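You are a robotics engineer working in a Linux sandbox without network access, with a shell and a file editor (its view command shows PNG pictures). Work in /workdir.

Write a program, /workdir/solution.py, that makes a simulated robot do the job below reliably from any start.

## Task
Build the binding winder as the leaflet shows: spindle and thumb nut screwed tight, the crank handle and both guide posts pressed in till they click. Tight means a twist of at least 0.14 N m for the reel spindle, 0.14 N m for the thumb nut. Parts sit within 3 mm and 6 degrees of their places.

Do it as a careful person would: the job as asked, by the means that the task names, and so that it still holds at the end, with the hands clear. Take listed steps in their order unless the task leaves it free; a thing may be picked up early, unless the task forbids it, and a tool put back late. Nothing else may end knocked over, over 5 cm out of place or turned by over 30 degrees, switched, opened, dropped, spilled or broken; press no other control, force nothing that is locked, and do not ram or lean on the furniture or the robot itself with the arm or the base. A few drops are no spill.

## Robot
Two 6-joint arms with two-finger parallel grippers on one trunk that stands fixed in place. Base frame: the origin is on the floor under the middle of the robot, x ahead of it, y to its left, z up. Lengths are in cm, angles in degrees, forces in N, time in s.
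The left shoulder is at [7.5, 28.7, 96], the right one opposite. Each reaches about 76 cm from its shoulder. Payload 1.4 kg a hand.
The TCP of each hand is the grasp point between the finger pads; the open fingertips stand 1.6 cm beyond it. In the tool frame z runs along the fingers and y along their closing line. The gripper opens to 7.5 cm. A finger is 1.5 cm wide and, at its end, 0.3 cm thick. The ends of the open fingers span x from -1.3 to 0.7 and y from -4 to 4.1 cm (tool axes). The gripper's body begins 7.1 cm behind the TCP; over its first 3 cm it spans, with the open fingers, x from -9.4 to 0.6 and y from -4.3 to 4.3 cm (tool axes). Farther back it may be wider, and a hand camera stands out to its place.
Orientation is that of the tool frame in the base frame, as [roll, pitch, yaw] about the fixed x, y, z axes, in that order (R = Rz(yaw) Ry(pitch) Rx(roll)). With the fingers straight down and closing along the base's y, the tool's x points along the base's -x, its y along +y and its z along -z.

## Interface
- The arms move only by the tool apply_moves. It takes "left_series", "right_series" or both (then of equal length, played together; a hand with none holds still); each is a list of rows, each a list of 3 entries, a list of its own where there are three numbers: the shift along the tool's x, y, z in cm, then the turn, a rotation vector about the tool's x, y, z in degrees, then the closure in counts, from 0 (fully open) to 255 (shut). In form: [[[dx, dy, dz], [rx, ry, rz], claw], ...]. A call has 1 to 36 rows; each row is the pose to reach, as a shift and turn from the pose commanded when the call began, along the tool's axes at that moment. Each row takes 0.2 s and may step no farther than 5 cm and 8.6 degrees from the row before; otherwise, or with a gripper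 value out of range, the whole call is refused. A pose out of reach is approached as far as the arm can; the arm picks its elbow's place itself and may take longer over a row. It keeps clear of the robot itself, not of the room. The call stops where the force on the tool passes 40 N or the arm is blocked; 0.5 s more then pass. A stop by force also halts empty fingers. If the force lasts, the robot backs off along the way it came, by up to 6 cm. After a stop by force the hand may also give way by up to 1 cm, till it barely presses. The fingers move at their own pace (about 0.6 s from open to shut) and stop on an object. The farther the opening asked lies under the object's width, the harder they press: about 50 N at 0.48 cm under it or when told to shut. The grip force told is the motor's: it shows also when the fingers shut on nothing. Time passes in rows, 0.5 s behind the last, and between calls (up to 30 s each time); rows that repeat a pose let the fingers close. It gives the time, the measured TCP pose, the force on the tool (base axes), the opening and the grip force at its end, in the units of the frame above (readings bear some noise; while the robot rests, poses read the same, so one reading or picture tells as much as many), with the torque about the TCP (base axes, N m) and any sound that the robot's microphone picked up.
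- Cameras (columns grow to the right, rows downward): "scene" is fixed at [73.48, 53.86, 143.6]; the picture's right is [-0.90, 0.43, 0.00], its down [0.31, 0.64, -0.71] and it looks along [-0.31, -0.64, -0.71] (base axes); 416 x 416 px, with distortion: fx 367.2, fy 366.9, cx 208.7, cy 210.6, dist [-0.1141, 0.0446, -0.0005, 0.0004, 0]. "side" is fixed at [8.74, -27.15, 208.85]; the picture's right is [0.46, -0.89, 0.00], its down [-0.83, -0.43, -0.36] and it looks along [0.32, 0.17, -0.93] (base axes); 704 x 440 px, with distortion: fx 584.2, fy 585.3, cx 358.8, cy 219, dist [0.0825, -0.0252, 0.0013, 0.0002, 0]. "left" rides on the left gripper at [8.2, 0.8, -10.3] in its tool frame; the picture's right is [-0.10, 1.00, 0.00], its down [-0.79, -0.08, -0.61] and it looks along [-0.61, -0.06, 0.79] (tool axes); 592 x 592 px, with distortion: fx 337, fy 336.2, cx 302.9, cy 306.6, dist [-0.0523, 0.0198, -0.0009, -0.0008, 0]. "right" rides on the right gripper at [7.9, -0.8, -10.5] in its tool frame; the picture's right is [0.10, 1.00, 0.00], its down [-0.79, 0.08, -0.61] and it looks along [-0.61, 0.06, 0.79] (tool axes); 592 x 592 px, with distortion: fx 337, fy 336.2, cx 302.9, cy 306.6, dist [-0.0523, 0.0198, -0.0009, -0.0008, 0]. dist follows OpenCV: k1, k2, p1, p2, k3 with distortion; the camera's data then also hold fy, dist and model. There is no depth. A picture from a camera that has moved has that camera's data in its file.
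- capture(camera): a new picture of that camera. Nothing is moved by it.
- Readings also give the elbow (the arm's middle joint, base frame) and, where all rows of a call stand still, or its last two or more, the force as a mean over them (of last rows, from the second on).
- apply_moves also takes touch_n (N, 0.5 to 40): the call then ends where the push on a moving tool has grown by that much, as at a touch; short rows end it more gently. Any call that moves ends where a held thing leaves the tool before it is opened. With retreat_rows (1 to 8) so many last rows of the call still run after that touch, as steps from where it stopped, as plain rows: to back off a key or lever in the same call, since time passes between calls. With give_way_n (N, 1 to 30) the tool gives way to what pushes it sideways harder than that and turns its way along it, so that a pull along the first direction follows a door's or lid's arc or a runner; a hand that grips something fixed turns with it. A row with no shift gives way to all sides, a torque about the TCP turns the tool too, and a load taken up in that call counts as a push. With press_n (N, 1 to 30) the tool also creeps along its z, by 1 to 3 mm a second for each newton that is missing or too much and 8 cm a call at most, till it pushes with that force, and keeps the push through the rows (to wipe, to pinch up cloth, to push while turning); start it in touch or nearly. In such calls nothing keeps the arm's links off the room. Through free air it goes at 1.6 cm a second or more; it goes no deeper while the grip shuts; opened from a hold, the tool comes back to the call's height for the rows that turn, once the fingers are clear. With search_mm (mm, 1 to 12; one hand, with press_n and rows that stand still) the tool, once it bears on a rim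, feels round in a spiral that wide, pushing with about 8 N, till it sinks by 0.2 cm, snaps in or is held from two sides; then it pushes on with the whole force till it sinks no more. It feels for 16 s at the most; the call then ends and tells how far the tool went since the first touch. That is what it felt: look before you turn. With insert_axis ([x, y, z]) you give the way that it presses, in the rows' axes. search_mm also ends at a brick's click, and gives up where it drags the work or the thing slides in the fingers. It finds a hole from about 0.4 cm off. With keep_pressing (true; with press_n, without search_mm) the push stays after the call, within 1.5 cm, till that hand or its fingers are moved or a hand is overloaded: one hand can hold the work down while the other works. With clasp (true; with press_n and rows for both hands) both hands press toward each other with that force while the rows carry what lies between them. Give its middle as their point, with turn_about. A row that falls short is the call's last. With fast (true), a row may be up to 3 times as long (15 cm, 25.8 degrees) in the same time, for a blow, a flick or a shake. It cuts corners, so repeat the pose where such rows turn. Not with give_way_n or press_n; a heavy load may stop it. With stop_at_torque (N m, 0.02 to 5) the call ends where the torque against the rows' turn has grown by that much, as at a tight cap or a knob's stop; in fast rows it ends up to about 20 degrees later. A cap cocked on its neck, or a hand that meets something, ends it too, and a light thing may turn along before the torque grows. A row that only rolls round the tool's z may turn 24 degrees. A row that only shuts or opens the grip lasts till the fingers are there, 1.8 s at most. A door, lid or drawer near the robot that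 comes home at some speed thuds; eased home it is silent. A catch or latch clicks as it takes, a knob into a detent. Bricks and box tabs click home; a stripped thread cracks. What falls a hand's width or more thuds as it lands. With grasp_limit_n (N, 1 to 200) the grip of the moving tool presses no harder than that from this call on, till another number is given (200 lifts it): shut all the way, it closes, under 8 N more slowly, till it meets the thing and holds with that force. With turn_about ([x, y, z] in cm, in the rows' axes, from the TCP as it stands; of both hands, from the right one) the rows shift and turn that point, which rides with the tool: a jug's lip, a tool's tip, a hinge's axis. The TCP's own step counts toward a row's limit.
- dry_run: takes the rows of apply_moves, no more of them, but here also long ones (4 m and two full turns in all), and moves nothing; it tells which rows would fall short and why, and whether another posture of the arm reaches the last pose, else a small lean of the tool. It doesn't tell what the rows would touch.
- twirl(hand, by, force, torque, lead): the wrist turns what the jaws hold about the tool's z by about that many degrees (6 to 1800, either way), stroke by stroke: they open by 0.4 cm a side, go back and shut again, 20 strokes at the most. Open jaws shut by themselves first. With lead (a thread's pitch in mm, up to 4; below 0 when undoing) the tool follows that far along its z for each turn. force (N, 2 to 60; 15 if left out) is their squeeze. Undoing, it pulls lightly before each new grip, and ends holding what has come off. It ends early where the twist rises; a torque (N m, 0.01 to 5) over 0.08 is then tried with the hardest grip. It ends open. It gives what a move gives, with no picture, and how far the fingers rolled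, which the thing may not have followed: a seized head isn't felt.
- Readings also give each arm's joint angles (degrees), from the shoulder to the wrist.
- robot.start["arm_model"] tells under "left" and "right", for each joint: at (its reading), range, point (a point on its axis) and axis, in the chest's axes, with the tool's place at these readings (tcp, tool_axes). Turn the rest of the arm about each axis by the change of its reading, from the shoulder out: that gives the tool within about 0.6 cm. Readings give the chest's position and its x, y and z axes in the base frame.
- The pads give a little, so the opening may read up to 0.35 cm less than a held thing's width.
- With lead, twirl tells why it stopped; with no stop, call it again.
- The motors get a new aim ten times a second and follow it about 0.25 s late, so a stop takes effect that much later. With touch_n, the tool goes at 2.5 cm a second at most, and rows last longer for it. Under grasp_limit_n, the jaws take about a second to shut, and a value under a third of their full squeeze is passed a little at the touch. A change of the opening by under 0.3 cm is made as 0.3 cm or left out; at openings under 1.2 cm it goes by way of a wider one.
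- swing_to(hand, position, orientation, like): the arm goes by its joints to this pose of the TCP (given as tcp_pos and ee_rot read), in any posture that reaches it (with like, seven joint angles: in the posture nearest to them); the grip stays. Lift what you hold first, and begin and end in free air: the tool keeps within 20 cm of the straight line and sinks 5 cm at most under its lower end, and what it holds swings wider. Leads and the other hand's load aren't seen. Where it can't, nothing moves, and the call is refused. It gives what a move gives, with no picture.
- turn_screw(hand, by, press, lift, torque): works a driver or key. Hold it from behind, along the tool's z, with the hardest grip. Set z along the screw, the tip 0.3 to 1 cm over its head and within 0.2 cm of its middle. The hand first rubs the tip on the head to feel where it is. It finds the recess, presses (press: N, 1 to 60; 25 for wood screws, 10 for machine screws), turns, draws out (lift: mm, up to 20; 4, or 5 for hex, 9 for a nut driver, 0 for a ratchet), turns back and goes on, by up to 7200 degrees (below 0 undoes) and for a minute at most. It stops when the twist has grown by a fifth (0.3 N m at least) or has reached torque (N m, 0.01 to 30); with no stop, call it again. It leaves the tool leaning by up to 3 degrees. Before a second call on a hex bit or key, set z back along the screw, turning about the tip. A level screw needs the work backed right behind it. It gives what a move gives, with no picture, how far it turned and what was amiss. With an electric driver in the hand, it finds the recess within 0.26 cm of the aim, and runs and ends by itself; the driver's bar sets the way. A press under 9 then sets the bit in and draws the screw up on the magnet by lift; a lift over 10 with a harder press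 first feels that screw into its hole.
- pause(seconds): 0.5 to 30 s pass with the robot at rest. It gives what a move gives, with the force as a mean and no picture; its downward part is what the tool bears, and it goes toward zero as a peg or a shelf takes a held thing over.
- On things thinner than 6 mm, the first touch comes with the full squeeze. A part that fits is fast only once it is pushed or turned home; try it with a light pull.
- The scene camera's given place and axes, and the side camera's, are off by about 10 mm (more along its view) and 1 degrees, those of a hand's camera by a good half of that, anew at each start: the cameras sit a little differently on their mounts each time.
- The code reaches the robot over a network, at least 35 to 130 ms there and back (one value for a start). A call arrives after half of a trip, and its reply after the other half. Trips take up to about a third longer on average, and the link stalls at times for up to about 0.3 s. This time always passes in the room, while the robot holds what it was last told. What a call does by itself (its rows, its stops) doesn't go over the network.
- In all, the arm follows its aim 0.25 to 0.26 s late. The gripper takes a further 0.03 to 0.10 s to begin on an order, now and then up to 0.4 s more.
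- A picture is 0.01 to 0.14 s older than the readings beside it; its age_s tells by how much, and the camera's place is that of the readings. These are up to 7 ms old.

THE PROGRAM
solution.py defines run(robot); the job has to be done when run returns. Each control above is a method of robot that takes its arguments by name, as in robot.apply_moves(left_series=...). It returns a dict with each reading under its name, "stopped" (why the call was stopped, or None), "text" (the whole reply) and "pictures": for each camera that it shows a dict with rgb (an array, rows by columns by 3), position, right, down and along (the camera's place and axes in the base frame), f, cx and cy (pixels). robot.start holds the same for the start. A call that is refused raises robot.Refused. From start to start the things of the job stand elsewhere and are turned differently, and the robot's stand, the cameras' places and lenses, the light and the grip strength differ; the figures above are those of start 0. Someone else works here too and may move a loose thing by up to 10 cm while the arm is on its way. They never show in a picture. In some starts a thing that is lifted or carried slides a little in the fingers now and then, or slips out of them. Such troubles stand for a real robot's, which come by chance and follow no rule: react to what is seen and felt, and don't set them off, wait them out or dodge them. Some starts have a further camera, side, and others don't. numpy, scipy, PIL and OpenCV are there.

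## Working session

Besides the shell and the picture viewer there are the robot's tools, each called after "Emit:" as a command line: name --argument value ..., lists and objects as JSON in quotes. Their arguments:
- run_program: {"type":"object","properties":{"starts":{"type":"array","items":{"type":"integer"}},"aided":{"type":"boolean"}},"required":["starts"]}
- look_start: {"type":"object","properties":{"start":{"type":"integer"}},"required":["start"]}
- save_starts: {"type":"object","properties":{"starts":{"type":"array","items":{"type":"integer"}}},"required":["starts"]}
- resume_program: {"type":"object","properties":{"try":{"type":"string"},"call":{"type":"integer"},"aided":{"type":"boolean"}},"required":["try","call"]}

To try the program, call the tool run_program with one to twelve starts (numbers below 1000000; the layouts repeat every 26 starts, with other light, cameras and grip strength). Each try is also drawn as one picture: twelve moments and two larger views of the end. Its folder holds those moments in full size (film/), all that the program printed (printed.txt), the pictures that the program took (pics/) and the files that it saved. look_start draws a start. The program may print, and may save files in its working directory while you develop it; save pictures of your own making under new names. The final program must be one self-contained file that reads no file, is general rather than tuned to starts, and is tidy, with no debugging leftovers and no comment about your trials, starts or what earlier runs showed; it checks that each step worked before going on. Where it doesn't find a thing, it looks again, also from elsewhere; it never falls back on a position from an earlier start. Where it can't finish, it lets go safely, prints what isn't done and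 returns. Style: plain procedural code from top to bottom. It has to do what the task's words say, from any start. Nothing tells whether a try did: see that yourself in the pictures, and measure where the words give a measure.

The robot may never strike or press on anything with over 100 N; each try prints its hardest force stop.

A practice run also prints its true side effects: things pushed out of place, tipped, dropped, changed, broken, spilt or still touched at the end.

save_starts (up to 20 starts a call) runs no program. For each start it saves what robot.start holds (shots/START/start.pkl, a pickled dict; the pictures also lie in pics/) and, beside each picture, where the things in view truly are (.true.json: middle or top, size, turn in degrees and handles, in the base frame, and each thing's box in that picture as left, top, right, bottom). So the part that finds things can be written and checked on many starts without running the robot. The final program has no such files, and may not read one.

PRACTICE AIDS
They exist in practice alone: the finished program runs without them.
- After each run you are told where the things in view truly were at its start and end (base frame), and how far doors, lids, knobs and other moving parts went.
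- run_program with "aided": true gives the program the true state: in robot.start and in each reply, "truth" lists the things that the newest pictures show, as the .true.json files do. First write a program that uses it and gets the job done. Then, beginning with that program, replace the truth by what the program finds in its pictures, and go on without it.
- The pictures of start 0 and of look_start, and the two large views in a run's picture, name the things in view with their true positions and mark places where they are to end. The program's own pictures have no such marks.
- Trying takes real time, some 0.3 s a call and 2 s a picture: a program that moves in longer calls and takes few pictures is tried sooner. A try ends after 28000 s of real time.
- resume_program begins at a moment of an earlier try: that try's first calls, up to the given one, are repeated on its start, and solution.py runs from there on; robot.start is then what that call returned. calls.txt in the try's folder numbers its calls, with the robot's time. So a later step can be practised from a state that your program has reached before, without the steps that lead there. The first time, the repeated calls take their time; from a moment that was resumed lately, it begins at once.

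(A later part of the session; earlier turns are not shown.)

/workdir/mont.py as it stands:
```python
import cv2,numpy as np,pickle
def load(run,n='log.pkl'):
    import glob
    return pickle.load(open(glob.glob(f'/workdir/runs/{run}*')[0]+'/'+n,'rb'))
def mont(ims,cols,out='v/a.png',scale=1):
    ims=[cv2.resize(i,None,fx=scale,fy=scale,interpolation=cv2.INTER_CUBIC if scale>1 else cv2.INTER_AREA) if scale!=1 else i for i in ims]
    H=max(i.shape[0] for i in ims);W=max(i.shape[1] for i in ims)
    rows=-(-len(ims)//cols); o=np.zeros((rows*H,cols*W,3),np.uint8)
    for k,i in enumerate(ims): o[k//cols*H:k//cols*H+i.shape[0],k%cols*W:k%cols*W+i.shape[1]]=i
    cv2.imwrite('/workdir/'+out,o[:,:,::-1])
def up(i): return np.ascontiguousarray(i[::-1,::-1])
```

Emit:
run_program --starts '[3,4,5,6,8,9,12,13,14,15,18,19]' --aided true

```text
start 3: the program ran to its end; ended at 1889 s after 670 calls; force stops 0; side effects: none; picture: runs/028_start3/film.png
truly, at the start (base frame, cm): spacer ring middle [35.5, 32.1, 74.7], turned 69.0 degrees; teal reel flange middle [56.4, 33.4, 75.1], turned -95.0 degrees; pink binding roll middle [44.4, 6.1, 77.2], turned 74.0 degrees; cream reel flange middle [56.2, -23.5, 75.5], turned -90.0 degrees; reel spindle middle [68.0, -5.4, 75.5], turned -21.0 degrees; thumb nut middle [37.8, -27.3, 75.0], turned -121.0 degrees; crank handle middle [33.3, -11.8, 74.8], turned -140.0 degrees; guide post middle [43.2, -12.3, 80.3], turned -90.0 degrees; guide post middle [43.2, -16.5, 80.3], turned -90.0 degrees; blue class mat middle [53.2, 7.0, 74.1], turned -90.0 degrees; winder base middle [56.7, 7.0, 76.3], turned -90.0 degrees; post block middle [43.2, -16.5, 75.2], turned -90.0 degrees
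truly, at the end (base frame, cm): spacer ring middle [54.6, 2.8, 79.5], turned -27.0 degrees; teal reel flange middle [54.6, 2.8, 80.7], turned -132.0 degrees; pink binding roll middle [54.6, 2.8, 83.2], turned 70.0 degrees; cream reel flange middle [54.5, 2.7, 86.5], turned -100.0 degrees; reel spindle middle [54.6, 2.8, 83.1], turned 154.0 degrees; thumb nut middle [54.6, 2.8, 88.6], turned -104.0 degrees; crank handle middle [53.7, -1.7, 88.5], turned -144.0 degrees; guide post middle [58.6, 12.8, 81.4], turned -58.0 degrees; guide post middle [54.3, 17.5, 81.4], turned -47.0 degrees
223 spacer no free way for the right arm
The winder is built.

start 4: the program ran to its end; ended at 1662 s after 562 calls; force stops 0; side effects: none; picture: runs/028_start4/film.png
truly, at the start (base frame, cm): spacer ring middle [26.0, -0.4, 74.7], turned -116.0 degrees; teal reel flange middle [56.9, 28.6, 75.1], turned 18.0 degrees; pink binding roll middle [34.6, 25.5, 77.2], turned 101.0 degrees; cream reel flange middle [44.5, -34.2, 75.5], turned 178.0 degrees; reel spindle middle [39.8, -22.8, 75.5], turned -42.0 degrees; thumb nut middle [31.9, 3.3, 75.0], turned -172.0 degrees; crank handle middle [34.8, -3.6, 75.1], turned -147.0 degrees; guide post middle [33.2, -22.3, 80.3], turned -90.0 degrees; guide post middle [33.2, -26.5, 80.3], turned -90.0 degrees; post block middle [33.2, -26.5, 75.2], turned -90.0 degrees; blue class mat middle [43.2, -3.0, 74.1], turned -90.0 degrees; winder base middle [46.7, -3.0, 76.3], turned -90.0 degrees
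truly, at the end (base frame, cm): spacer ring middle [46.8, -7.5, 79.5], turned -72.0 degrees; teal reel flange middle [46.8, -7.4, 80.7], turned -27.0 degrees; pink binding roll middle [46.7, -7.5, 83.2], turned 67.0 degrees; cream reel flange middle [46.7, -7.5, 86.5], turned -90.0 degrees; reel spindle middle [46.7, -7.5, 83.1], turned -115.0 degrees; thumb nut middle [46.7, -7.5, 88.6], turned 160.0 degrees; crank handle middle [46.7, -12.0, 88.5], turned -124.0 degrees; guide post middle [49.3, 3.0, 81.4], turned -60.0 degrees; guide post middle [44.3, 7.0, 81.4], turned -50.0 degrees; post block middle [33.3, -26.5, 75.2], turned -91.0 degrees
405 nut the right hand was stopped in a turn
The winder is built.

start 5: the program ran to its end; ended at 1940 s after 671 calls; force stops 0; side effects: none; picture: runs/028_start5/film.png
truly, at the start (base frame, cm): spacer ring middle [29.3, 3.8, 74.7], turned 177.0 degrees; teal reel flange middle [52.9, 28.3, 75.1], turned -131.0 degrees; pink binding roll middle [32.2, 24.0, 77.2], turned -44.0 degrees; cream reel flange middle [44.0, -33.6, 75.5], turned 162.0 degrees; reel spindle middle [56.9, -26.0, 75.5], turned -58.0 degrees; thumb nut middle [25.0, -19.1, 75.0], turned -108.0 degrees; crank handle middle [58.2, -19.5, 75.1], turned -49.0 degrees; guide post middle [33.2, -22.3, 80.3], turned -90.0 degrees; guide post middle [33.2, -26.5, 80.3], turned -90.0 degrees; post block middle [33.2, -26.5, 75.2], turned -90.0 degrees; blue class mat middle [43.2, -3.0, 74.1], turned -90.0 degrees; winder base middle [46.7, -3.0, 76.3], turned -90.0 degrees
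truly, at the end (base frame, cm): spacer ring middle [46.6, -7.6, 79.5], turned 163.0 degrees; teal reel flange middle [46.6, -7.5, 80.7], turned -173.0 degrees; pink binding roll middle [46.6, -7.5, 83.2], turned -73.0 degrees; cream reel flange middle [46.6, -7.5, 86.5], turned -89.0 degrees; reel spindle middle [46.6, -7.5, 83.1], turned -112.0 degrees; thumb nut middle [46.6, -7.5, 88.6], turned -52.0 degrees; crank handle middle [46.7, -12.0, 88.5], turned 73.0 degrees; guide post middle [49.2, 2.9, 81.4], turned -60.0 degrees; guide post middle [44.2, 7.0, 81.4], turned -61.0 degrees; post block middle [33.4, -26.5, 75.2], turned -91.0 degrees
82 spindle the fingers did not get the spindle
515 crank the crank is no longer where it was
552 crank out of reach
576 crank out of reach
The winder is built.

start 6: the program ran to its end; ended at 1765 s after 610 calls; force stops 0; side effects: none; picture: runs/028_start6/film.png
truly, at the start (base frame, cm): spacer ring middle [31.8, 0.8, 74.7], turned 173.0 degrees; teal reel flange middle [55.7, 29.3, 75.1], turned 81.0 degrees; pink binding roll middle [33.0, 15.2, 77.2], turned 54.0 degrees; cream reel flange middle [49.9, -26.6, 75.5], turned 94.0 degrees; reel spindle middle [61.8, -18.1, 75.5], turned 43.0 degrees; thumb nut middle [63.1, 2.0, 75.0], turned -118.0 degrees; crank handle middle [34.5, -21.5, 75.7], turned -153.0 degrees; guide post middle [38.2, -12.3, 80.3], turned -90.0 degrees; guide post middle [38.2, -16.5, 80.3], turned -90.0 degrees; post block middle [38.2, -16.5, 75.2], turned -90.0 degrees; blue class mat middle [48.2, 7.0, 74.1], turned -90.0 degrees; winder base middle [51.7, 7.0, 76.3], turned -90.0 degrees
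truly, at the end (base frame, cm): spacer ring middle [51.6, 2.5, 79.5], turned 142.0 degrees; teal reel flange middle [51.6, 2.6, 80.7], turned 47.0 degrees; pink binding roll middle [51.6, 2.6, 83.2], turned 53.0 degrees; cream reel flange middle [51.5, 2.5, 86.5], turned -91.0 degrees; reel spindle middle [51.6, 2.5, 83.1], turned -63.0 degrees; thumb nut middle [51.6, 2.5, 88.6], turned -114.0 degrees; crank handle middle [51.4, -2.0, 88.5], turned 145.0 degrees; guide post middle [54.1, 13.0, 81.4], turned -60.0 degrees; guide post middle [49.2, 17.0, 81.4], turned -50.0 degrees; post block middle [38.2, -16.4, 75.2], turned -90.0 degrees
The winder is built.

start 8: the program ran to its end; ended at 1927 s after 663 calls; force stops 0; side effects: none; picture: runs/028_start8/film.png
truly, at the start (base frame, cm): spacer ring middle [42.3, -2.1, 74.7], turned -3.0 degrees; teal reel flange middle [63.9, 23.5, 75.1], turned 19.0 degrees; pink binding roll middle [42.8, 12.1, 77.2], turned 139.0 degrees; cream reel flange middle [60.1, -31.9, 75.5], turned 95.0 degrees; reel spindle middle [51.4, -17.3, 75.5], turned 17.0 degrees; thumb nut middle [66.7, -7.5, 75.0], turned 93.0 degrees; crank handle middle [48.7, -26.0, 75.1], turned 153.0 degrees; guide post middle [43.2, -17.3, 80.3], turned -90.0 degrees; guide post middle [43.2, -21.5, 80.3], turned -90.0 degrees; post block middle [43.2, -21.5, 75.2], turned -90.0 degrees; blue class mat middle [53.2, 2.0, 74.1], turned -90.0 degrees; winder base middle [56.7, 2.0, 76.3], turned -90.0 degrees
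truly, at the end (base frame, cm): spacer ring middle [56.5, -2.6, 79.5], turned -19.0 degrees; teal reel flange middle [56.5, -2.6, 80.7], turned -16.0 degrees; pink binding roll middle [56.5, -2.6, 83.2], turned 115.0 degrees; cream reel flange middle [56.5, -2.7, 86.5], turned -91.0 degrees; reel spindle middle [56.5, -2.6, 83.1], turned -115.0 degrees; thumb nut middle [56.5, -2.6, 88.6], turned 117.0 degrees; crank handle middle [56.4, -7.2, 88.5], turned -143.0 degrees; guide post middle [59.2, 7.8, 81.4], turned -60.0 degrees; guide post middle [54.2, 11.9, 81.4], turned -60.0 degrees; post block middle [43.2, -21.3, 75.2], turned -90.0 degrees
269 teal the teal is no longer where it was
The winder is built.

start 9: the program ran to its end; ended at 1993 s after 724 calls; force stops 0; side effects: none; picture: runs/028_start9/film.png
truly, at the start (base frame, cm): spacer ring middle [49.2, 17.5, 74.7], turned -103.0 degrees; teal reel flange middle [72.8, 35.2, 75.1], turned -74.0 degrees; pink binding roll middle [49.2, 33.0, 77.2], turned 117.0 degrees; cream reel flange middle [67.1, -22.1, 75.5], turned -156.0 degrees; reel spindle middle [49.2, 10.4, 75.5], turned 166.0 degrees; thumb nut middle [47.1, -12.7, 75.0], turned -160.0 degrees; crank handle middle [47.1, -20.7, 75.2], turned 21.0 degrees; guide post middle [53.2, -12.3, 80.3], turned -90.0 degrees; guide post middle [53.2, -16.5, 80.3], turned -90.0 degrees; blue class mat middle [63.2, 7.0, 74.1], turned -90.0 degrees; post block middle [53.2, -16.5, 75.2], turned -90.0 degrees; winder base middle [66.7, 7.0, 76.3], turned -90.0 degrees
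truly, at the end (base frame, cm): spacer ring middle [66.4, 2.8, 79.5], turned -107.0 degrees; teal reel flange middle [66.4, 2.8, 80.7], turned -93.0 degrees; pink binding roll middle [66.5, 2.9, 83.2], turned 93.0 degrees; cream reel flange middle [66.5, 2.8, 86.5], turned -95.0 degrees; reel spindle middle [66.4, 2.8, 83.1], turned -147.0 degrees; thumb nut middle [66.4, 2.8, 88.6], turned -134.0 degrees; crank handle middle [66.1, -1.7, 88.5], turned -120.0 degrees; guide post middle [69.1, 13.2, 81.4], turned -72.0 degrees; guide post middle [64.1, 17.3, 81.4], turned -49.0 degrees
The winder is built.

start 12: the program ran to its end; ended at 1656 s after 583 calls; force stops 0; side effects: none; picture: runs/028_start12/film.png
truly, at the start (base frame, cm): spacer ring middle [37.7, 26.3, 74.7], turned -137.0 degrees; teal reel flange middle [53.4, 28.9, 75.1], turned 120.0 degrees; pink binding roll middle [29.6, 0.9, 77.2], turned -78.0 degrees; cream reel flange middle [48.1, -37.2, 75.5], turned -116.0 degrees; reel spindle middle [59.4, -4.4, 75.5], turned -5.0 degrees; thumb nut middle [27.0, -19.8, 75.0], turned -50.0 degrees; crank handle middle [36.0, -42.7, 74.8], turned -45.0 degrees; guide post middle [33.2, -22.3, 80.3], turned -90.0 degrees; guide post middle [33.2, -26.5, 80.3], turned -90.0 degrees; post block middle [33.2, -26.5, 75.2], turned -90.0 degrees; blue class mat middle [43.2, -3.0, 74.1], turned -90.0 degrees; winder base middle [46.7, -3.0, 76.3], turned -90.0 degrees
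truly, at the end (base frame, cm): spacer ring middle [46.7, -7.4, 79.5], turned -176.0 degrees; teal reel flange middle [46.6, -7.4, 80.7], turned 71.0 degrees; pink binding roll middle [46.6, -7.4, 83.2], turned -117.0 degrees; cream reel flange middle [46.6, -7.5, 86.5], turned -90.0 degrees; reel spindle middle [46.7, -7.5, 83.1], turned -122.0 degrees; thumb nut middle [46.7, -7.5, 88.6], turned -19.0 degrees; crank handle middle [46.6, -12.0, 88.5], turned -124.0 degrees; guide post middle [49.2, 3.0, 81.4], turned -60.0 degrees; guide post middle [44.2, 7.0, 81.4], turned -51.0 degrees; post block middle [33.4, -26.5, 75.2], turned -91.0 degrees
The winder is built.

start 13: the program ran to its end; ended at 1730 s after 598 calls; force stops 0; side effects: none; picture: runs/028_start13/film.png
truly, at the start (base frame, cm): spacer ring middle [27.9, 28.0, 74.7], turned -148.0 degrees; teal reel flange middle [54.2, 34.5, 75.1], turned -90.0 degrees; pink binding roll middle [33.3, 13.9, 77.2], turned 72.0 degrees; cream reel flange middle [45.5, -12.8, 75.5], turned 12.0 degrees; reel spindle middle [58.3, -17.1, 75.4], turned 42.0 degrees; thumb nut middle [35.1, -25.6, 75.0], turned 45.0 degrees; crank handle middle [30.9, -19.6, 75.1], turned -20.0 degrees; guide post middle [33.2, -7.3, 80.3], turned -90.0 degrees; guide post middle [33.2, -11.5, 80.3], turned -90.0 degrees; post block middle [33.2, -11.5, 75.2], turned -90.0 degrees; blue class mat middle [43.2, 12.0, 74.1], turned -90.0 degrees; winder base middle [46.7, 12.0, 76.3], turned -90.0 degrees
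truly, at the end (base frame, cm): spacer ring middle [46.6, 7.6, 79.5], turned 161.0 degrees; teal reel flange middle [46.6, 7.6, 80.7], turned -143.0 degrees; pink binding roll middle [46.6, 7.6, 83.2], turned 77.0 degrees; cream reel flange middle [46.5, 7.5, 86.5], turned -89.0 degrees; reel spindle middle [46.6, 7.5, 83.1], turned -162.0 degrees; thumb nut middle [46.6, 7.5, 88.6], turned 84.0 degrees; crank handle middle [46.6, 3.0, 88.5], turned -76.0 degrees; guide post middle [44.2, 22.0, 81.4], turned -50.0 degrees; guide post middle [49.2, 18.0, 81.4], turned -51.0 degrees; post block middle [33.3, -11.2, 75.2], turned -91.0 degrees
The winder is built.

start 14: the program ran to its end; ended at 866 s after 264 calls; force stops 0; side effects: none; picture: runs/028_start14/film.png
truly, at the start (base frame, cm): spacer ring middle [33.1, 10.2, 74.7], turned -15.0 degrees; teal reel flange middle [53.8, 16.0, 75.1], turned -156.0 degrees; pink binding roll middle [31.9, 18.1, 77.2], turned 148.0 degrees; cream reel flange middle [51.0, -42.1, 75.5], turned -26.0 degrees; reel spindle middle [37.8, -14.1, 75.5], turned -71.0 degrees; thumb nut middle [62.3, -15.8, 75.0], turned 76.0 degrees; crank handle middle [34.3, -23.4, 75.2], turned 26.0 degrees; guide post middle [38.2, -27.3, 80.3], turned -90.0 degrees; guide post middle [38.2, -31.5, 80.3], turned -90.0 degrees; post block middle [38.2, -31.5, 75.2], turned -90.0 degrees; blue class mat middle [48.2, -8.0, 74.1], turned -90.0 degrees; winder base middle [51.7, -8.0, 76.3], turned -90.0 degrees
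truly, at the end (base frame, cm): spacer ring middle [33.1, 10.2, 74.7], turned -15.0 degrees; teal reel flange middle [53.8, 16.0, 75.1], turned -156.0 degrees; pink binding roll middle [31.9, 18.1, 77.2], turned 148.0 degrees; cream reel flange middle [51.0, -42.1, 75.5], turned -26.0 degrees; reel spindle middle [37.8, -14.1, 75.5], turned -71.0 degrees; thumb nut middle [62.3, -15.8, 75.0], turned 76.0 degrees; crank handle middle [34.3, -23.4, 75.2], turned 26.0 degrees; guide post middle [38.2, -27.3, 80.3], turned -90.0 degrees; guide post middle [38.2, -31.5, 80.3], turned -90.0 degrees; post block middle [38.2, -31.5, 75.2], turned -90.0 degrees
68 spindle the spindle is not to be found
99 spindle the spindle is not to be found
183 spindle the spindle is not to be found
225 spindle the spindle is not to be found
256 spindle the spindle is not to be found
Not done: spindle, spacer, teal, roll, cream, nut, crank, post1, post2 (the spindle is not to be found)

start 15: the program ran to its end; ended at 1871 s after 629 calls; force stops 0; side effects: none; picture: runs/028_start15/film.png
truly, at the start (base frame, cm): spacer ring middle [38.2, 22.3, 74.7], turned -141.0 degrees; teal reel flange middle [62.2, 37.8, 75.1], turned -175.0 degrees; pink binding roll middle [63.7, 20.0, 77.2], turned 94.0 degrees; cream reel flange middle [51.6, -26.1, 75.5], turned -8.0 degrees; reel spindle middle [29.9, -13.9, 75.1], turned -176.0 degrees; thumb nut middle [40.8, 3.0, 75.0], turned 131.0 degrees; crank handle middle [62.3, -11.1, 75.1], turned -25.0 degrees; guide post middle [38.2, -12.3, 80.3], turned -90.0 degrees; guide post middle [38.2, -16.5, 80.3], turned -90.0 degrees; post block middle [38.2, -16.5, 75.2], turned -90.0 degrees; blue class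 mat middle [48.2, 7.0, 74.1], turned -90.0 degrees; winder base middle [51.7, 7.0, 76.3], turned -90.0 degrees
truly, at the end (base frame, cm): spacer ring middle [51.5, 2.5, 79.5], turned -165.0 degrees; teal reel flange middle [51.4, 2.5, 80.7], turned 132.0 degrees; pink binding roll middle [51.4, 2.5, 83.2], turned 69.0 degrees; cream reel flange middle [51.5, 2.4, 86.5], turned -91.0 degrees; reel spindle middle [51.4, 2.4, 83.1], turned -165.0 degrees; thumb nut middle [51.4, 2.4, 88.6], turned 129.0 degrees; crank handle middle [51.4, -2.1, 88.5], turned -135.0 degrees; guide post middle [54.1, 12.9, 81.4], turned -59.0 degrees; guide post middle [49.1, 17.0, 81.4], turned -50.0 degrees; post block middle [38.2, -16.5, 75.2], turned -90.0 degrees
445 nut the left hand was stopped in a turn
The winder is built.

start 18: the program ran to its end; ended at 1586 s after 550 calls; force stops 0; side effects: winder axle is still touched; picture: runs/028_start18/film.png
truly, at the start (base frame, cm): spacer ring middle [46.3, 10.7, 74.7], turned -41.0 degrees; teal reel flange middle [68.3, 34.8, 75.1], turned 107.0 degrees; pink binding roll middle [52.2, 33.9, 77.2], turned 104.0 degrees; cream reel flange middle [64.1, -24.2, 75.5], turned -16.0 degrees; reel spindle middle [45.2, 3.9, 75.5], turned -132.0 degrees; thumb nut middle [46.7, -1.8, 75.0], turned 161.0 degrees; crank handle middle [42.5, -11.8, 75.1], turned -42.0 degrees; guide post middle [48.2, -12.3, 80.3], turned -90.0 degrees; guide post middle [48.2, -16.5, 80.3], turned -90.0 degrees; post block middle [48.2, -16.5, 75.2], turned -90.0 degrees
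truly, at the end (base frame, cm): spacer ring middle [46.3, 10.7, 74.7], turned -41.0 degrees; teal reel flange middle [68.3, 34.8, 75.1], turned 107.0 degrees; pink binding roll middle [52.2, 33.9, 77.2], turned 104.0 degrees; cream reel flange middle [64.1, -24.2, 75.5], turned -16.0 degrees; reel spindle middle [56.3, -1.4, 84.3], turned 140.0 degrees; thumb nut middle [43.3, -5.8, 75.0], turned 163.0 degrees; crank handle middle [42.5, -11.7, 75.1], turned -42.0 degrees; guide post middle [48.2, -12.3, 80.3], turned -90.0 degrees; guide post middle [48.2, -16.5, 80.3], turned -90.0 degrees; winder base middle [57.0, 2.5, 77.2], turned -101.0 degrees; blue class mat middle [58.3, 7.1, 74.1], turned -90.0 degrees; post block middle [48.2, -16.5, 75.2], turned -90.0 degrees; leaflet middle [89.9, 11.1, 87.3], turned -93.0 degrees
203 spindle the spindle has left its thread
232 spindle the right hand is held back
234 right the right hand is held back
249 spindle the right hand is held back
251 right the right hand is held back
306  the base is not to be found
Not done: spindle, spacer, teal, roll, cream, nut, crank, post1, post2 (the base is not to be found)

start 19: the program ran to its end; ended at 1731 s after 594 calls; force stops 0; side effects: none; picture: runs/028_start19/film.png
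truly, at the start (base frame, cm): spacer ring middle [29.2, -12.3, 74.7], turned 66.0 degrees; teal reel flange middle [54.9, 28.5, 75.1], turned -150.0 degrees; pink binding roll middle [49.4, 15.4, 77.2], turned 12.0 degrees; cream reel flange middle [49.8, -32.9, 75.5], turned -18.0 degrees; reel spindle middle [33.9, -2.9, 75.5], turned 128.0 degrees; thumb nut middle [31.5, 8.4, 75.0], turned -54.0 degrees; crank handle middle [27.8, -38.5, 75.1], turned -66.0 degrees; guide post middle [33.2, -22.3, 80.3], turned -90.0 degrees; guide post middle [33.2, -26.5, 80.3], turned -90.0 degrees; post block middle [33.2, -26.5, 75.2], turned -90.0 degrees; blue class mat middle [43.2, -3.0, 74.1], turned -90.0 degrees; winder base middle [46.7, -3.0, 76.3], turned -90.0 degrees
truly, at the end (base frame, cm): spacer ring middle [46.7, -7.5, 79.5], turned 103.0 degrees; teal reel flange middle [46.7, -7.5, 80.7], turned 167.0 degrees; pink binding roll middle [46.7, -7.4, 83.2], turned -12.0 degrees; cream reel flange middle [46.7, -7.5, 86.5], turned -90.0 degrees; reel spindle middle [46.7, -7.5, 83.1], turned 82.0 degrees; thumb nut middle [46.7, -7.5, 88.6], turned -82.0 degrees; crank handle middle [46.7, -12.0, 88.5], turned -169.0 degrees; guide post middle [49.2, 3.0, 81.4], turned -60.0 degrees; guide post middle [44.3, 7.0, 81.4], turned -60.0 degrees; post block middle [33.2, -26.5, 75.2], turned -90.0 degrees
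The winder is built.
```

```bash
cd /workdir; python3 lg.py 028_18 t 40 310 guess | cut -c1-170 | head -120
```

```text
44 survey
44 find_in base .85
44 find_in block .75
44 find_in teal .84
44 find_in cream .82
44 find_in roll .97
44 find_in spacer .96
44 find_in nut .88
44 find_in spindle .57
44 find_in crank .81
48 confirm spindle .64 [.97 .5 1.19 .03 .09 -.] T(45.2 3.9 75.5 -132 98)
48 plan spindle right 65.00 4.00 2.80 True 1.57
52 approach spindle .54 True [-. -.02 -.18 -.02 -.02 .] T(45.2 3.9 75.5 -132 98)
54 at spindle 1 [-.23 -.17 .21 -.03 -.04 .09]
57 sight spindle .00 .54 [-.03 1.73 .07 -.13 .01 .33] 1.12 T(45.0 3.9 77.7 -131 97)
60 sight spindle .00 .67 [.01 1.06 -.02 .08 .01 -.01] 1.12 T(61.1 2.4 86.7 154 1)
65 sight spindle .00 .58 [.24 -1.36 -.56 .16 -.09 -.48] 1.12 T(61.0 2.1 84.8 154 1)
65 base .88 [-. . -. -.03 .02 .01] [np.True_, np.True_]
71 home spindle 6 [.08 1.73 1.58] T(61.7 2.5 84.7 153 2)
72 rim spindle 1.35 .10 [.09 1.32 .85] [-6.9 -4.1 2.9] T(61.7 2.6 84.4 154 2)
73 rim spindle 1.35 .20 [.27 .88 .48] [4.1 3.9 -.2] T(61.5 2.5 83.9 153 0)
79 base .95 [. . .11 -.11 -.05 .] [np.True_, np.True_]
79 inspect spindle .74 [.05 .85 .68] T(61.6 2.5 83.8 153 0)
79 strokes spindle right 65.00 1.20 100.00 -2654.01 T(61.6 2.5 83.8 153 0)
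83 approach spindle .54 True [-. -.13 -. .02 .04 -.01] T(61.6 2.5 83.8 153 0)
86 stroke spindle -98.30 .15 T(61.6 2.5 83.8 56 0)
90 stroke spindle -98.30 .18 T(61.5 2.4 83.8 -42 0)
95 stroke spindle -98.30 .16 T(61.4 2.3 83.7 -141 0)
100 stroke spindle -98.30 .15 T(61.4 2.3 83.7 122 0)
104 stroke spindle -98.30 .17 T(61.4 2.3 83.7 23 0)
110 stroke spindle -98.30 .16 T(61.3 2.3 83.6 -76 0)
114 stroke spindle -98.30 .16 T(61.5 2.3 83.6 -174 0)
118 stroke spindle -98.30 .17 T(61.4 2.3 83.6 86 0)
124 stroke spindle -98.30 .14 T(61.4 2.2 83.5 -11 0)
128 stroke spindle -98.30 .15 T(61.4 2.2 83.5 -110 0)
132 stroke spindle -98.30 .15 T(61.4 2.2 83.5 151 0)
136 stroke spindle -98.30 .17 T(61.4 2.2 83.4 53 0)
140 stroke spindle -98.30 .15 T(61.4 2.2 83.4 -46 0)
144 stroke spindle -98.30 .13 T(61.4 2.2 83.4 -145 0)
148 stroke spindle -98.30 .15 T(61.4 2.2 83.3 115 0)
152 stroke spindle -98.30 .11 T(61.4 2.2 83.3 16 0)
156 stroke spindle -98.30 .11 T(61.4 2.1 83.3 -83 0)
161 stroke spindle -98.30 .07 T(61.4 2.1 83.2 178 0)
165 stroke spindle -98.30 .13 T(61.3 2.1 83.2 80 0)
169 stroke spindle -98.30 .14 T(61.3 2.0 83.2 -21 0)
173 stroke spindle -98.30 .13 T(61.3 2.0 83.1 -120 0)
177 stroke spindle -98.30 .13 T(61.3 2.0 83.1 164 0)
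181 stroke spindle -98.30 .24 T(61.3 2.0 83.1 156 0)
185 stroke spindle -98.30 .24 T(61.3 2.0 83.1 155 0)
189 stroke spindle -98.30 .18 T(61.3 2.0 83.1 154 0)
193 stroke spindle -98.30 .21 T(61.3 1.9 83.1 153 0)
197 stroke spindle -98.30 .16 T(61.0 1.8 83.1 152 0)
203 base .66 [. . -2.64 -.35 -.03 -.] [np.True_, np.True_]
203 inspect spindle .37 [. -2.78 .16] T(61.0 1.8 83.1 152 0)
203 TROUBLE spindle the spindle has left its thread T(61.0 1.8 83.1 152 0)
211 confirm base .56 [-. .01 .02 .01 .08 -.01] T(61.2 6.3 76.3 -93 0)
213 confirm block 1.00 [.01 -.01 -.12 -.01 -.02 -.01] T(48.2 -16.5 75.2 -90 0)
217 base .63 [-. -. .01 -.01 .04 -.] [np.True_, np.True_]
217 inspect spindle .37 [. -2.77 .15] T(61.0 1.8 83.1 152 0)
219 confirm spindle .22 [-.01 . -.03 .06 .17 -.] T(61.0 1.8 83.1 152 0)
219 find_in spindle .84 T(61.0 1.8 83.1 152 0)
221 confirm spindle .78 [-.01 . -. . -.02 .] T(61.0 1.8 83.1 152 0)
221 plan spindle right 50.00 4.00 2.80 True .32
224 approach spindle .73 True [.03 -.09 -. .01 .15 .01] T(61.0 1.8 83.1 152 0)
230 at spindle 5 [.03 .06 .11 .1 .04 -.03]
232 TROUBLE spindle the right hand is held back T(60.2 1.3 83.1 152 0)
234 TROUBLE right the right hand is held back
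236 confirm base .21 [. . 2.02 .09 -.27 .] T(59.4 5.1 76.7 -94 2)
236 find_in base .43 T(59.4 5.1 76.7 -94 2)
241 find_in base .58 T(59.2 5.0 76.8 -94 3)
243 confirm base .70 [-.01 .04 1.19 .2 -.18 -.] T(59.1 4.9 76.9 -94 3)
245 confirm block .96 [-. -.01 .11 -. -.05 -.] T(48.2 -16.5 75.2 -90 0)
248 sight spindle .00 .62 [-.12 -12.49 .12 -.56 . .46] 1.10 T(56.6 0.6 83.7 134 2)
249 TROUBLE spindle the right hand is held back T(58.7 -0.3 83.9 138 4)
251 TROUBLE right the right hand is held back
253 confirm base .33 [.01 .01 -1.64 .02 -.05 -.] T(58.3 3.4 77.6 -102 6)
253 find_in base .43 T(58.3 3.4 77.6 -102 6)
258 find_in base .43 T(58.3 3.4 77.6 -102 6)
260 confirm base .32 [.01 . -1.52 .05 .04 .] T(58.3 3.4 77.6 -102 6)
260 find_in base .43 T(58.3 3.4 77.6 -102 6)
281 find_in base .43 T(58.3 3.4 77.6 -102 6)
283 confirm base .34 [. . -1.64 .09 -.04 .] T(58.3 3.4 77.6 -102 6)
283 find_in base .43 T(58.3 3.4 77.6 -102 6)
304 find_in base .43 T(58.3 3.4 77.5 -102 6)
306 confirm base .35 [.01 . -1.95 .08 -.06 -.] T(58.3 3.5 77.5 -102 6)
306 find_in base .43 T(58.3 3.5 77.5 -102 6)
306 TROUBLE the base is not to be found T(58.3 3.5 77.5 -102 6)
```

```bash
cd /workdir && python3 lg.py 028_14 t 0 100 | cut -c1-170 | grep -i "spindle" | head -50
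```

```text
44 guess spindle [32.62 -15.18 74.31] .01 .15
44 guess spindle [31.78 -15.12 76.25] 98.18 .44
44 guess spindle [35.69 -24.35 74.3] .01 .13
44 guess spindle [34.28 -22.86 76.05] 86.83 .14
44 guess spindle [33.38 -25.38 76.22] 97.14 .16
44 guess spindle [34.46 -24.41 76.23] 97.91 .16
44 guess spindle [43.1 -10.87 74.31] .00 .13
44 guess spindle [42.49 -12.75 76.24] 97.93 .23
44 guess spindle [42.44 -10.16 76.24] 97.55 .20
44 guess spindle [44.31 -12.61 78.79] 111.12 .22
44 guess spindle [61.68 -16.46 74.3] .01 .24
44 guess spindle [62.3 -14.79 77.81] 107.47 .30
44 guess spindle [62.11 -17.55 77.93] 107.38 .27
44 guess spindle [61.56 -16.82 75.86] 61.10 .26
44 find_in spindle .44
48 confirm spindle .35 [22.27 -1.52 .96 .01 -.05 .] T(37.8 -14.1 75.5 -71 98)
48 guess spindle [32.71 -15.2 74.3] .01 .11 T(37.8 -14.1 75.5 -71 98)
48 guess spindle [31.78 -15.07 76.26] 98.00 .40 T(37.8 -14.1 75.5 -71 98)
48 guess spindle [26.27 -17.41 71.] .00 .03 T(37.8 -14.1 75.5 -71 98)
48 guess spindle [25.88 -18.6 72.72] 74.61 .09 T(37.8 -14.1 75.5 -71 98)
48 guess spindle [25.69 -19.37 72.62] 63.30 .10 T(37.8 -14.1 75.5 -71 98)
48 guess spindle [26.19 -18. 72.96] 97.32 .00 T(37.8 -14.1 75.5 -71 98)
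48 guess spindle [43.25 -6.64 74.3] .00 .15 T(37.8 -14.1 75.5 -71 98)
48 guess spindle [43.21 -7.29 77.79] 105.25 .30 T(37.8 -14.1 75.5 -71 98)
48 guess spindle [41.91 -7.57 76.26] 97.39 .20 T(37.8 -14.1 75.5 -71 98)
48 guess spindle [42.37 -10.73 74.3] .00 .16 T(37.8 -14.1 75.5 -71 98)
48 guess spindle [43.43 -11.92 78.05] 106.44 .28 T(37.8 -14.1 75.5 -71 98)
48 guess spindle [43.47 -8.78 78.1] 106.74 .33 T(37.8 -14.1 75.5 -71 98)
48 find_in spindle .40 T(37.8 -14.1 75.5 -71 98)
52 confirm spindle .36 [22.35 -.96 .71 .01 -.18 -.01] T(37.8 -14.1 75.5 -71 98)
52 guess spindle [32.86 -15.22 74.3] .00 .17 T(37.8 -14.1 75.5 -71 98)
52 guess spindle [31.79 -15.15 76.31] 98.03 .39 T(37.8 -14.1 75.5 -71 98)
52 guess spindle [25.79 -16.03 71.] .00 .15 T(37.8 -14.1 75.5 -71 98)
52 guess spindle [26.36 -18.22 72.96] 97.38 .00 T(37.8 -14.1 75.5 -71 98)
52 guess spindle [25.83 -19.43 72.7] 74.43 .14 T(37.8 -14.1 75.5 -71 98)
52 guess spindle [25.75 -19.48 72.61] 64.67 .07 T(37.8 -14.1 75.5 -71 98)
52 guess spindle [42.29 -6.15 74.3] .00 .15 T(37.8 -14.1 75.5 -71 98)
52 guess spindle [43.64 -7.22 77.97] 93.41 .33 T(37.8 -14.1 75.5 -71 98)
52 guess spindle [43.09 -6.65 76.25] 97.11 .14 T(37.8 -14.1 75.5 -71 98)
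52 guess spindle [42.26 -13.35 74.29] .00 .16 T(37.8 -14.1 75.5 -71 98)
52 guess spindle [42.72 -15.54 76.27] 96.89 .18 T(37.8 -14.1 75.5 -71 98)
52 guess spindle [42.09 -13.28 76.26] 97.48 .18 T(37.8 -14.1 75.5 -71 98)
52 find_in spindle .39 T(37.8 -14.1 75.5 -71 98)
56 confirm spindle .37 [22.27 -1.06 .27 -.01 -.11 -.07] T(37.8 -14.1 75.5 -71 98)
56 guess spindle [32.63 -15.21 74.3] .01 .12 T(37.8 -14.1 75.5 -71 98)
56 guess spindle [31.84 -15.17 76.23] 99.75 .41 T(37.8 -14.1 75.5 -71 98)
56 guess spindle [25.8 -16.04 71.] .00 .14 T(37.8 -14.1 75.5 -71 98)
56 guess spindle [26.29 -18.12 72.95] 97.29 .00 T(37.8 -14.1 75.5 -71 98)
56 guess spindle [25.82 -19.42 72.71] 74.52 .17 T(37.8 -14.1 75.5 -71 98)
56 guess spindle [25.68 -19.45 72.57] 62.58 .13 T(37.8 -14.1 75.5 -71 98)
```

```bash
cd /workdir && python3 lg.py 028_14 p 48,52 4 9 400 && cp v/a.png v/b.png; python3 lg.py 028_18 p 203,217,219 3 12 450
```

```text
(no output)
```

View /workdir/v/b.png

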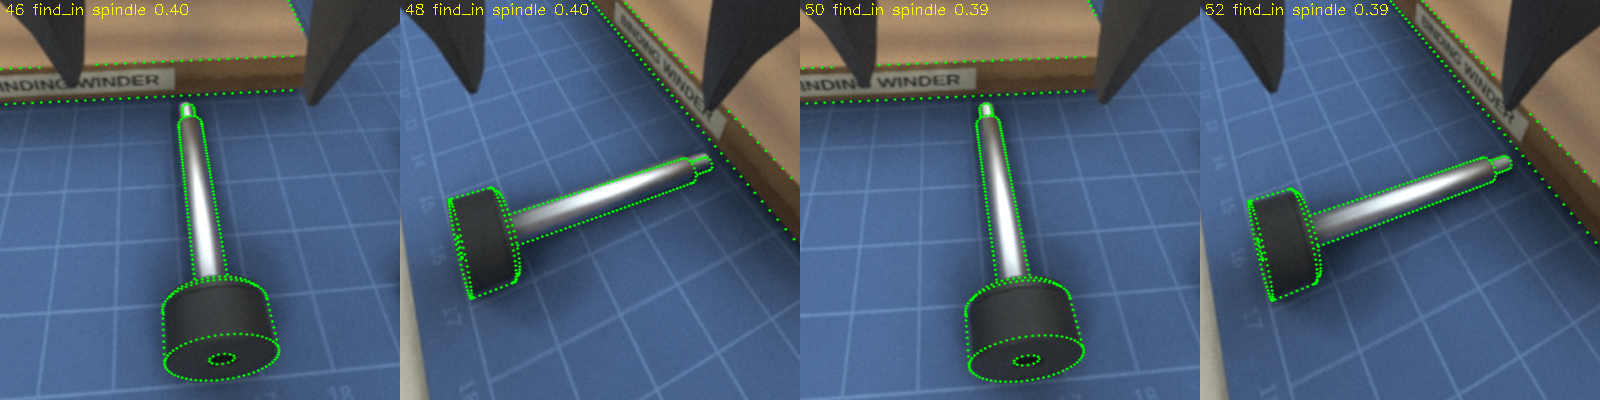

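View /workdir/v/a.png

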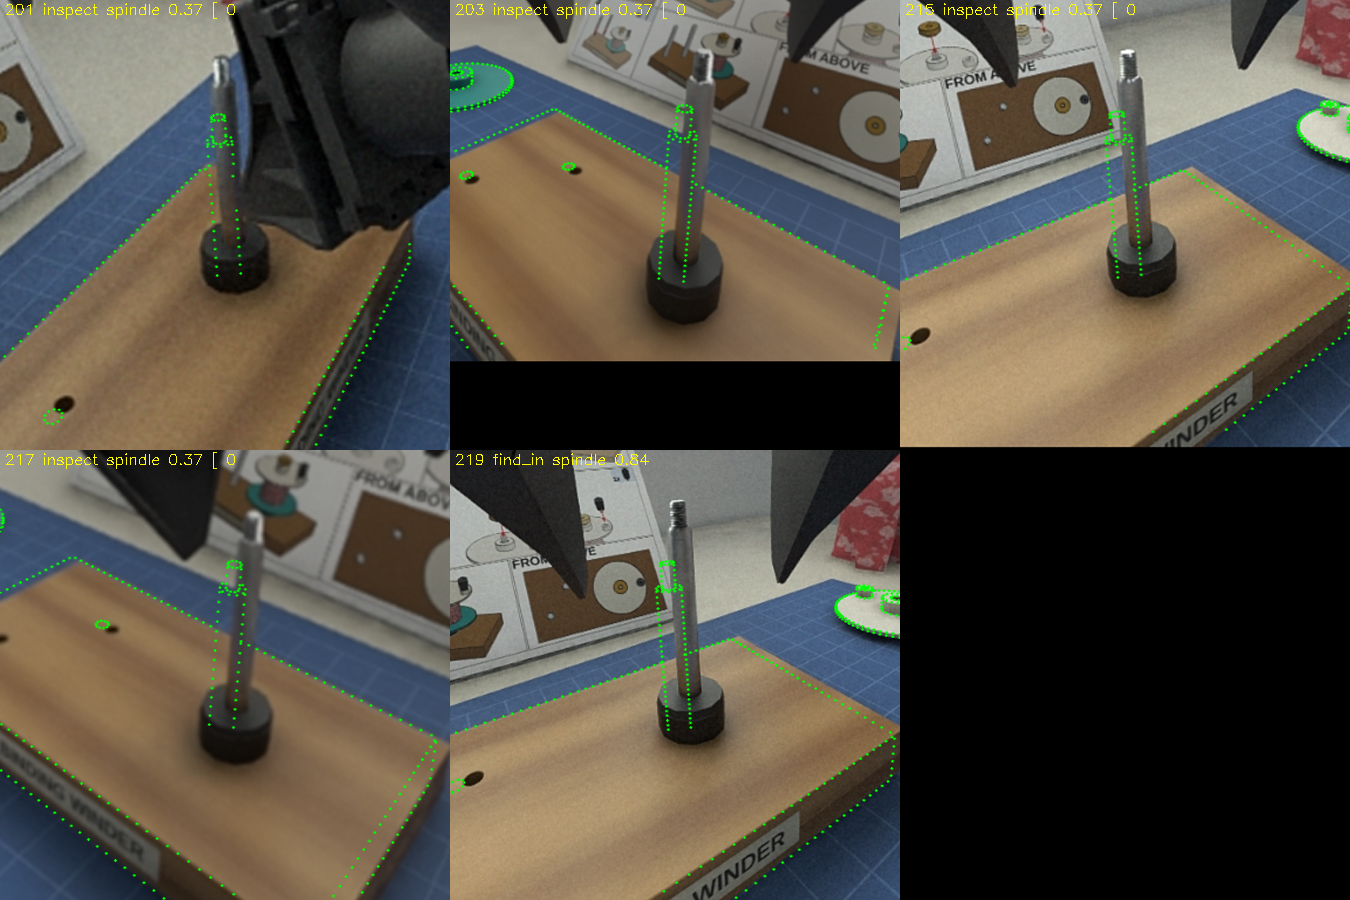

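```bash
cd /workdir && cat ev.py st.py; python3 ev.py 028_3 028_4 028_5 028_6 028_8 028_9 028_12 028_13 028_15 028_19 | cut -c1-200
```

```text
from lg import *
def events(L):
    """jumps of things in the truth, with what the hands did"""
    last={}; out=[]
    for k,cl in enumerate(L['calls'],L['call0']+1):
        r=cl['reply']
        for n in ('base','block','spindle','spacer','teal','roll','cream','nut','crank'):
            t=tru(r.get('truth'),n)
            if not t: continue
            t=np.array(t[0])
            held=n in cl['held'].values()
            if n in last and not held and not last[n][1] and (c.norm(t[:3]-last[n][0][:3])>.45 or (n in('base','block') and abs(t[3]-last[n][0][3])>1)):
                out.append('%d %s %s %s>%s'%(k,n,cl['name'][:5]+''.join(h[0] for h in cl['hand']),last[n][0],t))
            last[n]=(t,held)
        if 'left the tool' in str(r.get('stopped')):
            n=[x for x in cl['held'].values() if x]; h=cl['hand'][0]
            out.append('%d DROP %s t=%d row%s tcp %s -> %s'%(k,n,r['clock'],r['stopped'].split()[3],r[h+'_tcp_pos'],tru(r.get('truth'),n[0]) if n else ''))
    return out
if __name__=='__main__':
    for run in sys.argv[1:]:
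        print(run); print('\n'.join(events(rd(run))))
from lg import *
from collections import defaultdict
S=defaultdict(list)
for r in sys.argv[2:]:
    L=rd(r)
    for e in L['log']:
        w=e['text'].replace('[',' ').replace(']',' ').split()
        if w[0]==sys.argv[1]:
            S[w[1].rstrip('12'),len(e['views'])].append((float(w[3 if w[0]=='sight' else 2]),r[4:],e['call']))
for k in sorted(S):
    v=sorted(S[k]); print(k,len(v),'med %.2f'%v[len(v)//2][0],' '.join('%.2f(%s:%d)'%x for x in v[:6]))
028_3
173 base applyl [ 56.2   6.7  76.3 -92.    0. ]>[ 55.9   6.8  76.3 -94.    0. ]
183 base applyl [ 55.7   6.9  76.3 -95.    0. ]>[ 55.3   6.9  76.4 -97.    1. ]
183 spindle applyl [ 55.3   2.4  83.1 169.    0. ]>[ 54.8   2.5  83.2 167.    1. ]
194 base applyl [ 55.4   6.9  76.4 -97.    0. ]>[ 55.2   7.1  76.4 -99.    1. ]
598 crank applyr [  53.1   -1.5   88.5 -152.     0. ]>[  53.7   -1.7   88.5 -144.     0. ]
028_4Traceback (most recent call last):
  File "/workdir/ev.py", line 21, in <module>
    print(run); print('\n'.join(events(rd(run))))
                                ~~~~~~^^^^^^^^^
  File "/workdir/ev.py", line 16, in events
    n=[x for x in cl['held'].values() if x]; h=cl['hand'][0]
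                                               ~~~~~~~~~~^^^
IndexError: list index out of range
```

```bash
cd /workdir && sed -i "s/if 'left the tool' in str(r.get('stopped')):/if 'left the tool' in str(r.get('stopped')) and cl['hand']:/" ev.py; python3 ev.py 028_4 028_5 028_6 028_8 028_9 028_12 028_13 028_15 028_19 | cut -c1-200; python3 lg.py 028_3 t 70 215 guess | cut -c1-120
```

```text
028_4
404 DROP [] t=1262 row36 tcp [44.58, -6.69, 90.47] -> 
494 crank applyr [  46.1  -11.9   88.5 -133.     0. ]>[  46.7  -12.    88.5 -124.     0. ]
028_5
224 spacer applyl [ 29.3   3.8  74.7 177.    0. ]>[ 36.9   0.   74.7 174.    0. ]
514 crank applyr [ 58.2 -19.5  75.1 -49.   84. ]>[ 59.  -19.8  75.2 -29.   84. ]
516 crank swing [ 59.  -19.8  75.2 -29.   84. ]>[ 60.3 -20.6  75.2  -7.   84. ]
028_6
273 roll applyl [33.  15.2 77.2 54.   0. ]>[37.9  9.5 77.2 54.   0. ]
028_8
268 teal applyl [63.9 23.5 75.1 20.   0. ]>[61.3 32.9 75.1 20.   0. ]
028_9

028_12

028_13
68 cream applyr [ 45.5 -12.8  75.5  12.    0. ]>[ 54.3 -13.2  75.5  12.    0. ]
028_15
444 DROP [] t=1422 row25 tcp [50.41, 5.34, 88.25] -> 
028_19

75 base .93 [-. . -.18 -.08 -.04 -.] [np.True_, np.True_]
75 inspect spindle .70 [.05 .83 .29] T(56.6 2.4 83.8 159 0)
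75 strokes spindle left 55.00 1.20 120.00 -2594.51 T(56.6 2.4 83.8 159 0)
78 approach spindle .67 True [.02 -.08 -. .02 -. .01] T(56.6 2.4 83.8 159 0)
82 stroke spindle -117.93 .14 T(56.6 2.4 83.8 41 0)
87 stroke spindle -117.93 .13 T(56.6 2.4 83.8 -77 0)
92 stroke spindle -117.93 .14 T(56.6 2.4 83.7 166 0)
97 stroke spindle -117.93 .20 T(56.5 2.4 83.7 48 0)
102 stroke spindle -117.93 .16 T(56.5 2.4 83.6 -71 0)
108 stroke spindle -117.93 .13 T(56.4 2.4 83.6 171 0)
113 stroke spindle -117.93 .12 T(56.4 2.4 83.6 53 0)
118 stroke spindle -117.93 .12 T(56.3 2.4 83.5 -65 0)
123 stroke spindle -117.93 .14 T(56.3 2.4 83.5 176 0)
128 stroke spindle -117.93 .10 T(56.3 2.3 83.4 57 0)
133 stroke spindle -117.93 .11 T(56.3 2.3 83.4 -62 0)
138 stroke spindle -117.93 .11 T(56.3 2.3 83.3 180 0)
143 stroke spindle -117.93 .13 T(56.3 2.3 83.3 61 0)
148 stroke spindle -117.93 .15 T(56.2 2.3 83.3 -58 0)
153 stroke spindle -117.93 .09 T(56.1 2.3 83.2 -174 0)
158 stroke spindle -117.93 .08 T(56.2 2.3 83.2 67 0)
164 stroke spindle -117.93 .12 T(56.2 2.3 83.1 -52 0)
169 stroke spindle -117.93 .08 T(56.0 2.2 83.1 -170 0)
174 stroke spindle -117.93 .15 T(55.6 2.3 83.1 172 0)
179 stroke spindle -117.93 .13 T(55.2 2.4 83.1 169 0)
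184 stroke spindle -117.93 .14 T(54.8 2.5 83.2 167 1)
195 stroke spindle -117.93 .07 T(54.7 2.6 83.2 166 1)
201 base .18 [. -. -1.18 -.06 .01 .] [np.True_, np.True_]
201 find_in base .86 T(55.3 7.2 76.3 -98 0)
201 inspect spindle .76 [.03 .09 .33] T(54.7 2.7 83.1 166 0)
201 strokes spindle right 55.00 3.60 30.00 -24 T(54.7 2.7 83.1 166 0)
204 approach spindle .67 True [.25 .12 . .03 .02 .03] T(54.7 2.7 83.1 166 0)
214 firm spindle -4 .09 .22 T(54.6 2.7 83.1 163 0)
215 firm spindle -8 .07 .25 T(54.6 2.7 83.1 159 0)
```

```bash
cd /workdir && python3 lg.py 028_4 t 395 440 guess | cut -c1-150; python3 lg.py 028_4 c 400 407 nut | cut -c1-220; python3 lg.py 028_15 t 435 475 guess | cut -c1-150;  python3 lg.py 028_15 c 440 446 nut | cut -c1-220
```

```text
400 stroke nut -182.29 .15 T(46.7 -7.5 88.6 160 0)
404 STOP right stopped in row 36 (right hand): the held thing left the tool; the commanded pose is now the measured one .62
405 TROUBLE nut the right hand was stopped in a turn T(46.7 -7.5 88.6 160 0)
411 confirm base .87 [-. -.01 -.01 .01 . .] T(46.7 -3.0 76.3 -90 0)
413 confirm block 1.00 [. -. .05 -.01 -.01 .] T(33.2 -26.5 75.2 -90 0)
417 base .96 [. . -.05 .01 . -.] [np.True_, np.True_]
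417 carrier spindle 0 [. . . . . .]
417 inspect nut .90 [.01 .03 .2] T(46.7 -7.5 88.6 160 0)
417 strokes nut right 5.00 2.95 180.00 -283.93 T(46.7 -7.5 88.6 160 0)
420 approach nut .80 True [-.02 -.01 . -.03 -. -.01] T(46.7 -7.5 88.6 160 0)
424 stroke nut -141.97 .19 T(46.7 -7.5 88.6 160 0)
431 stroke nut -141.97 .23 T(46.7 -7.5 88.6 160 0)
437 base .94 [. . -.01 . -. -.] [np.True_, np.True_]
437 carrier spindle 0 [. . . . . .]
437 inspect nut .89 [.02 .03 .13] T(46.7 -7.5 88.6 160 0)
437 strokes nut right 17.50 2.95 30.00 -24 T(46.7 -7.5 88.6 160 0)
440 approach nut .85 True [-.01 .01 -. -.02 . -.] T(46.7 -7.5 88.6 160 0)
400 apply r 1241.2 [46.91, -7.43, 89.91] 2.94   [(46.7, -7.5, 88.6, 160.0, 0)]
401 apply r 1242.4 [46.95, -7.44, 89.71] 4.55   [(46.7, -7.5, 88.6, 160.0, 0)]
402 apply r 1250.0 [46.54, -7.45, 89.92] 4.55   [(46.7, -7.5, 88.6, 160.0, 0)]
403 apply r 1252.5 [46.54, -7.5, 89.94] 2.94   [(46.7, -7.5, 88.6, 160.0, 0)]
404 apply r 1262.7 [44.58, -6.69, 90.47] 0.62 stopped in row 36 (right hand): the held thing left the tool; the commanded pose is now the measured one  [(46.7, -7.5, 88.6, 160.0, 0)]
405 swing r 1263.3 [44.42, -6.53, 90.51] 0.0 stopped (right hand): the held thing left the tool; the commanded pose is now the measured one  [(46.7, -7.5, 88.6, 160.0, 0)]
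406 swing r 1264.1 [44.39, -6.48, 90.52] 0.0   [(46.7, -7.5, 88.6, 160.0, 0)]
407 apply r 1265.5 [44.37, -6.48, 90.52] 4.6   [(46.7, -7.5, 88.6, 160.0, 0)]
435 stroke nut -115.72 .23 T(51.4 2.5 88.6 140 0)
439 stroke nut -115.72 .16 T(51.4 2.5 88.6 137 0)
444 STOP left stopped in row 25 (left hand): the held thing left the tool; the commanded pose is now the measured one .00
445 TROUBLE nut the left hand was stopped in a turn T(51.5 2.4 88.6 136 0)
451 confirm base .88 [-.03 . -.08 -.01 .01 .] T(51.5 6.9 76.3 -91 0)
453 confirm block .98 [.01 -.01 -.09 .03 .02 -.02] T(38.2 -16.5 75.2 -90 0)
457 base .93 [. . .06 . -. .] [np.True_, np.True_]
457 carrier spindle 0 [. . . . . .]
457 inspect nut .94 [.05 .09 .17] T(51.5 2.4 88.6 136 0)
457 strokes nut right 62.50 2.95 130.00 -444.81 T(51.5 2.4 88.6 136 0)
460 approach nut .63 True [.04 -.02 -. -.02 -.03 -.04] T(51.5 2.4 88.6 136 0)
464 stroke nut -111.20 .24 T(51.4 2.4 88.6 136 0)
469 stroke nut -111.20 .25 T(51.4 2.4 88.6 136 0)
473 stroke nut -111.20 .22 T(51.4 2.4 88.6 136 0)
440 apply l 1406.7 [51.13, 3.55, 89.15] 4.57   [(51.4, 2.5, 88.6, 137.0, 0)]
441 apply l 1412.5 [51.05, 2.53, 89.12] 4.57   [(51.4, 2.5, 88.6, 137.0, 0)]
442 apply l 1413.7 [51.03, 2.55, 89.33] 4.57   [(51.4, 2.5, 88.6, 137.0, 0)]
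443 apply l 1416.2 [51.06, 2.49, 89.38] 2.87   [(51.4, 2.5, 88.6, 137.0, 0)]
444 apply l 1422.7 [50.41, 5.34, 88.25] 0.0 stopped in row 25 (left hand): the held thing left the tool; the commanded pose is now the measured one  [(51.5, 2.4, 88.6, 136.0, 0)]
445 swing l 1423.4 [50.4, 5.41, 88.29] 0.0   [(51.5, 2.4, 88.6, 136.0, 0)]
446 swing l 1424.2 [50.43, 5.45, 88.29] 0.0   [(51.5, 2.4, 88.6, 136.0, 0)]
```

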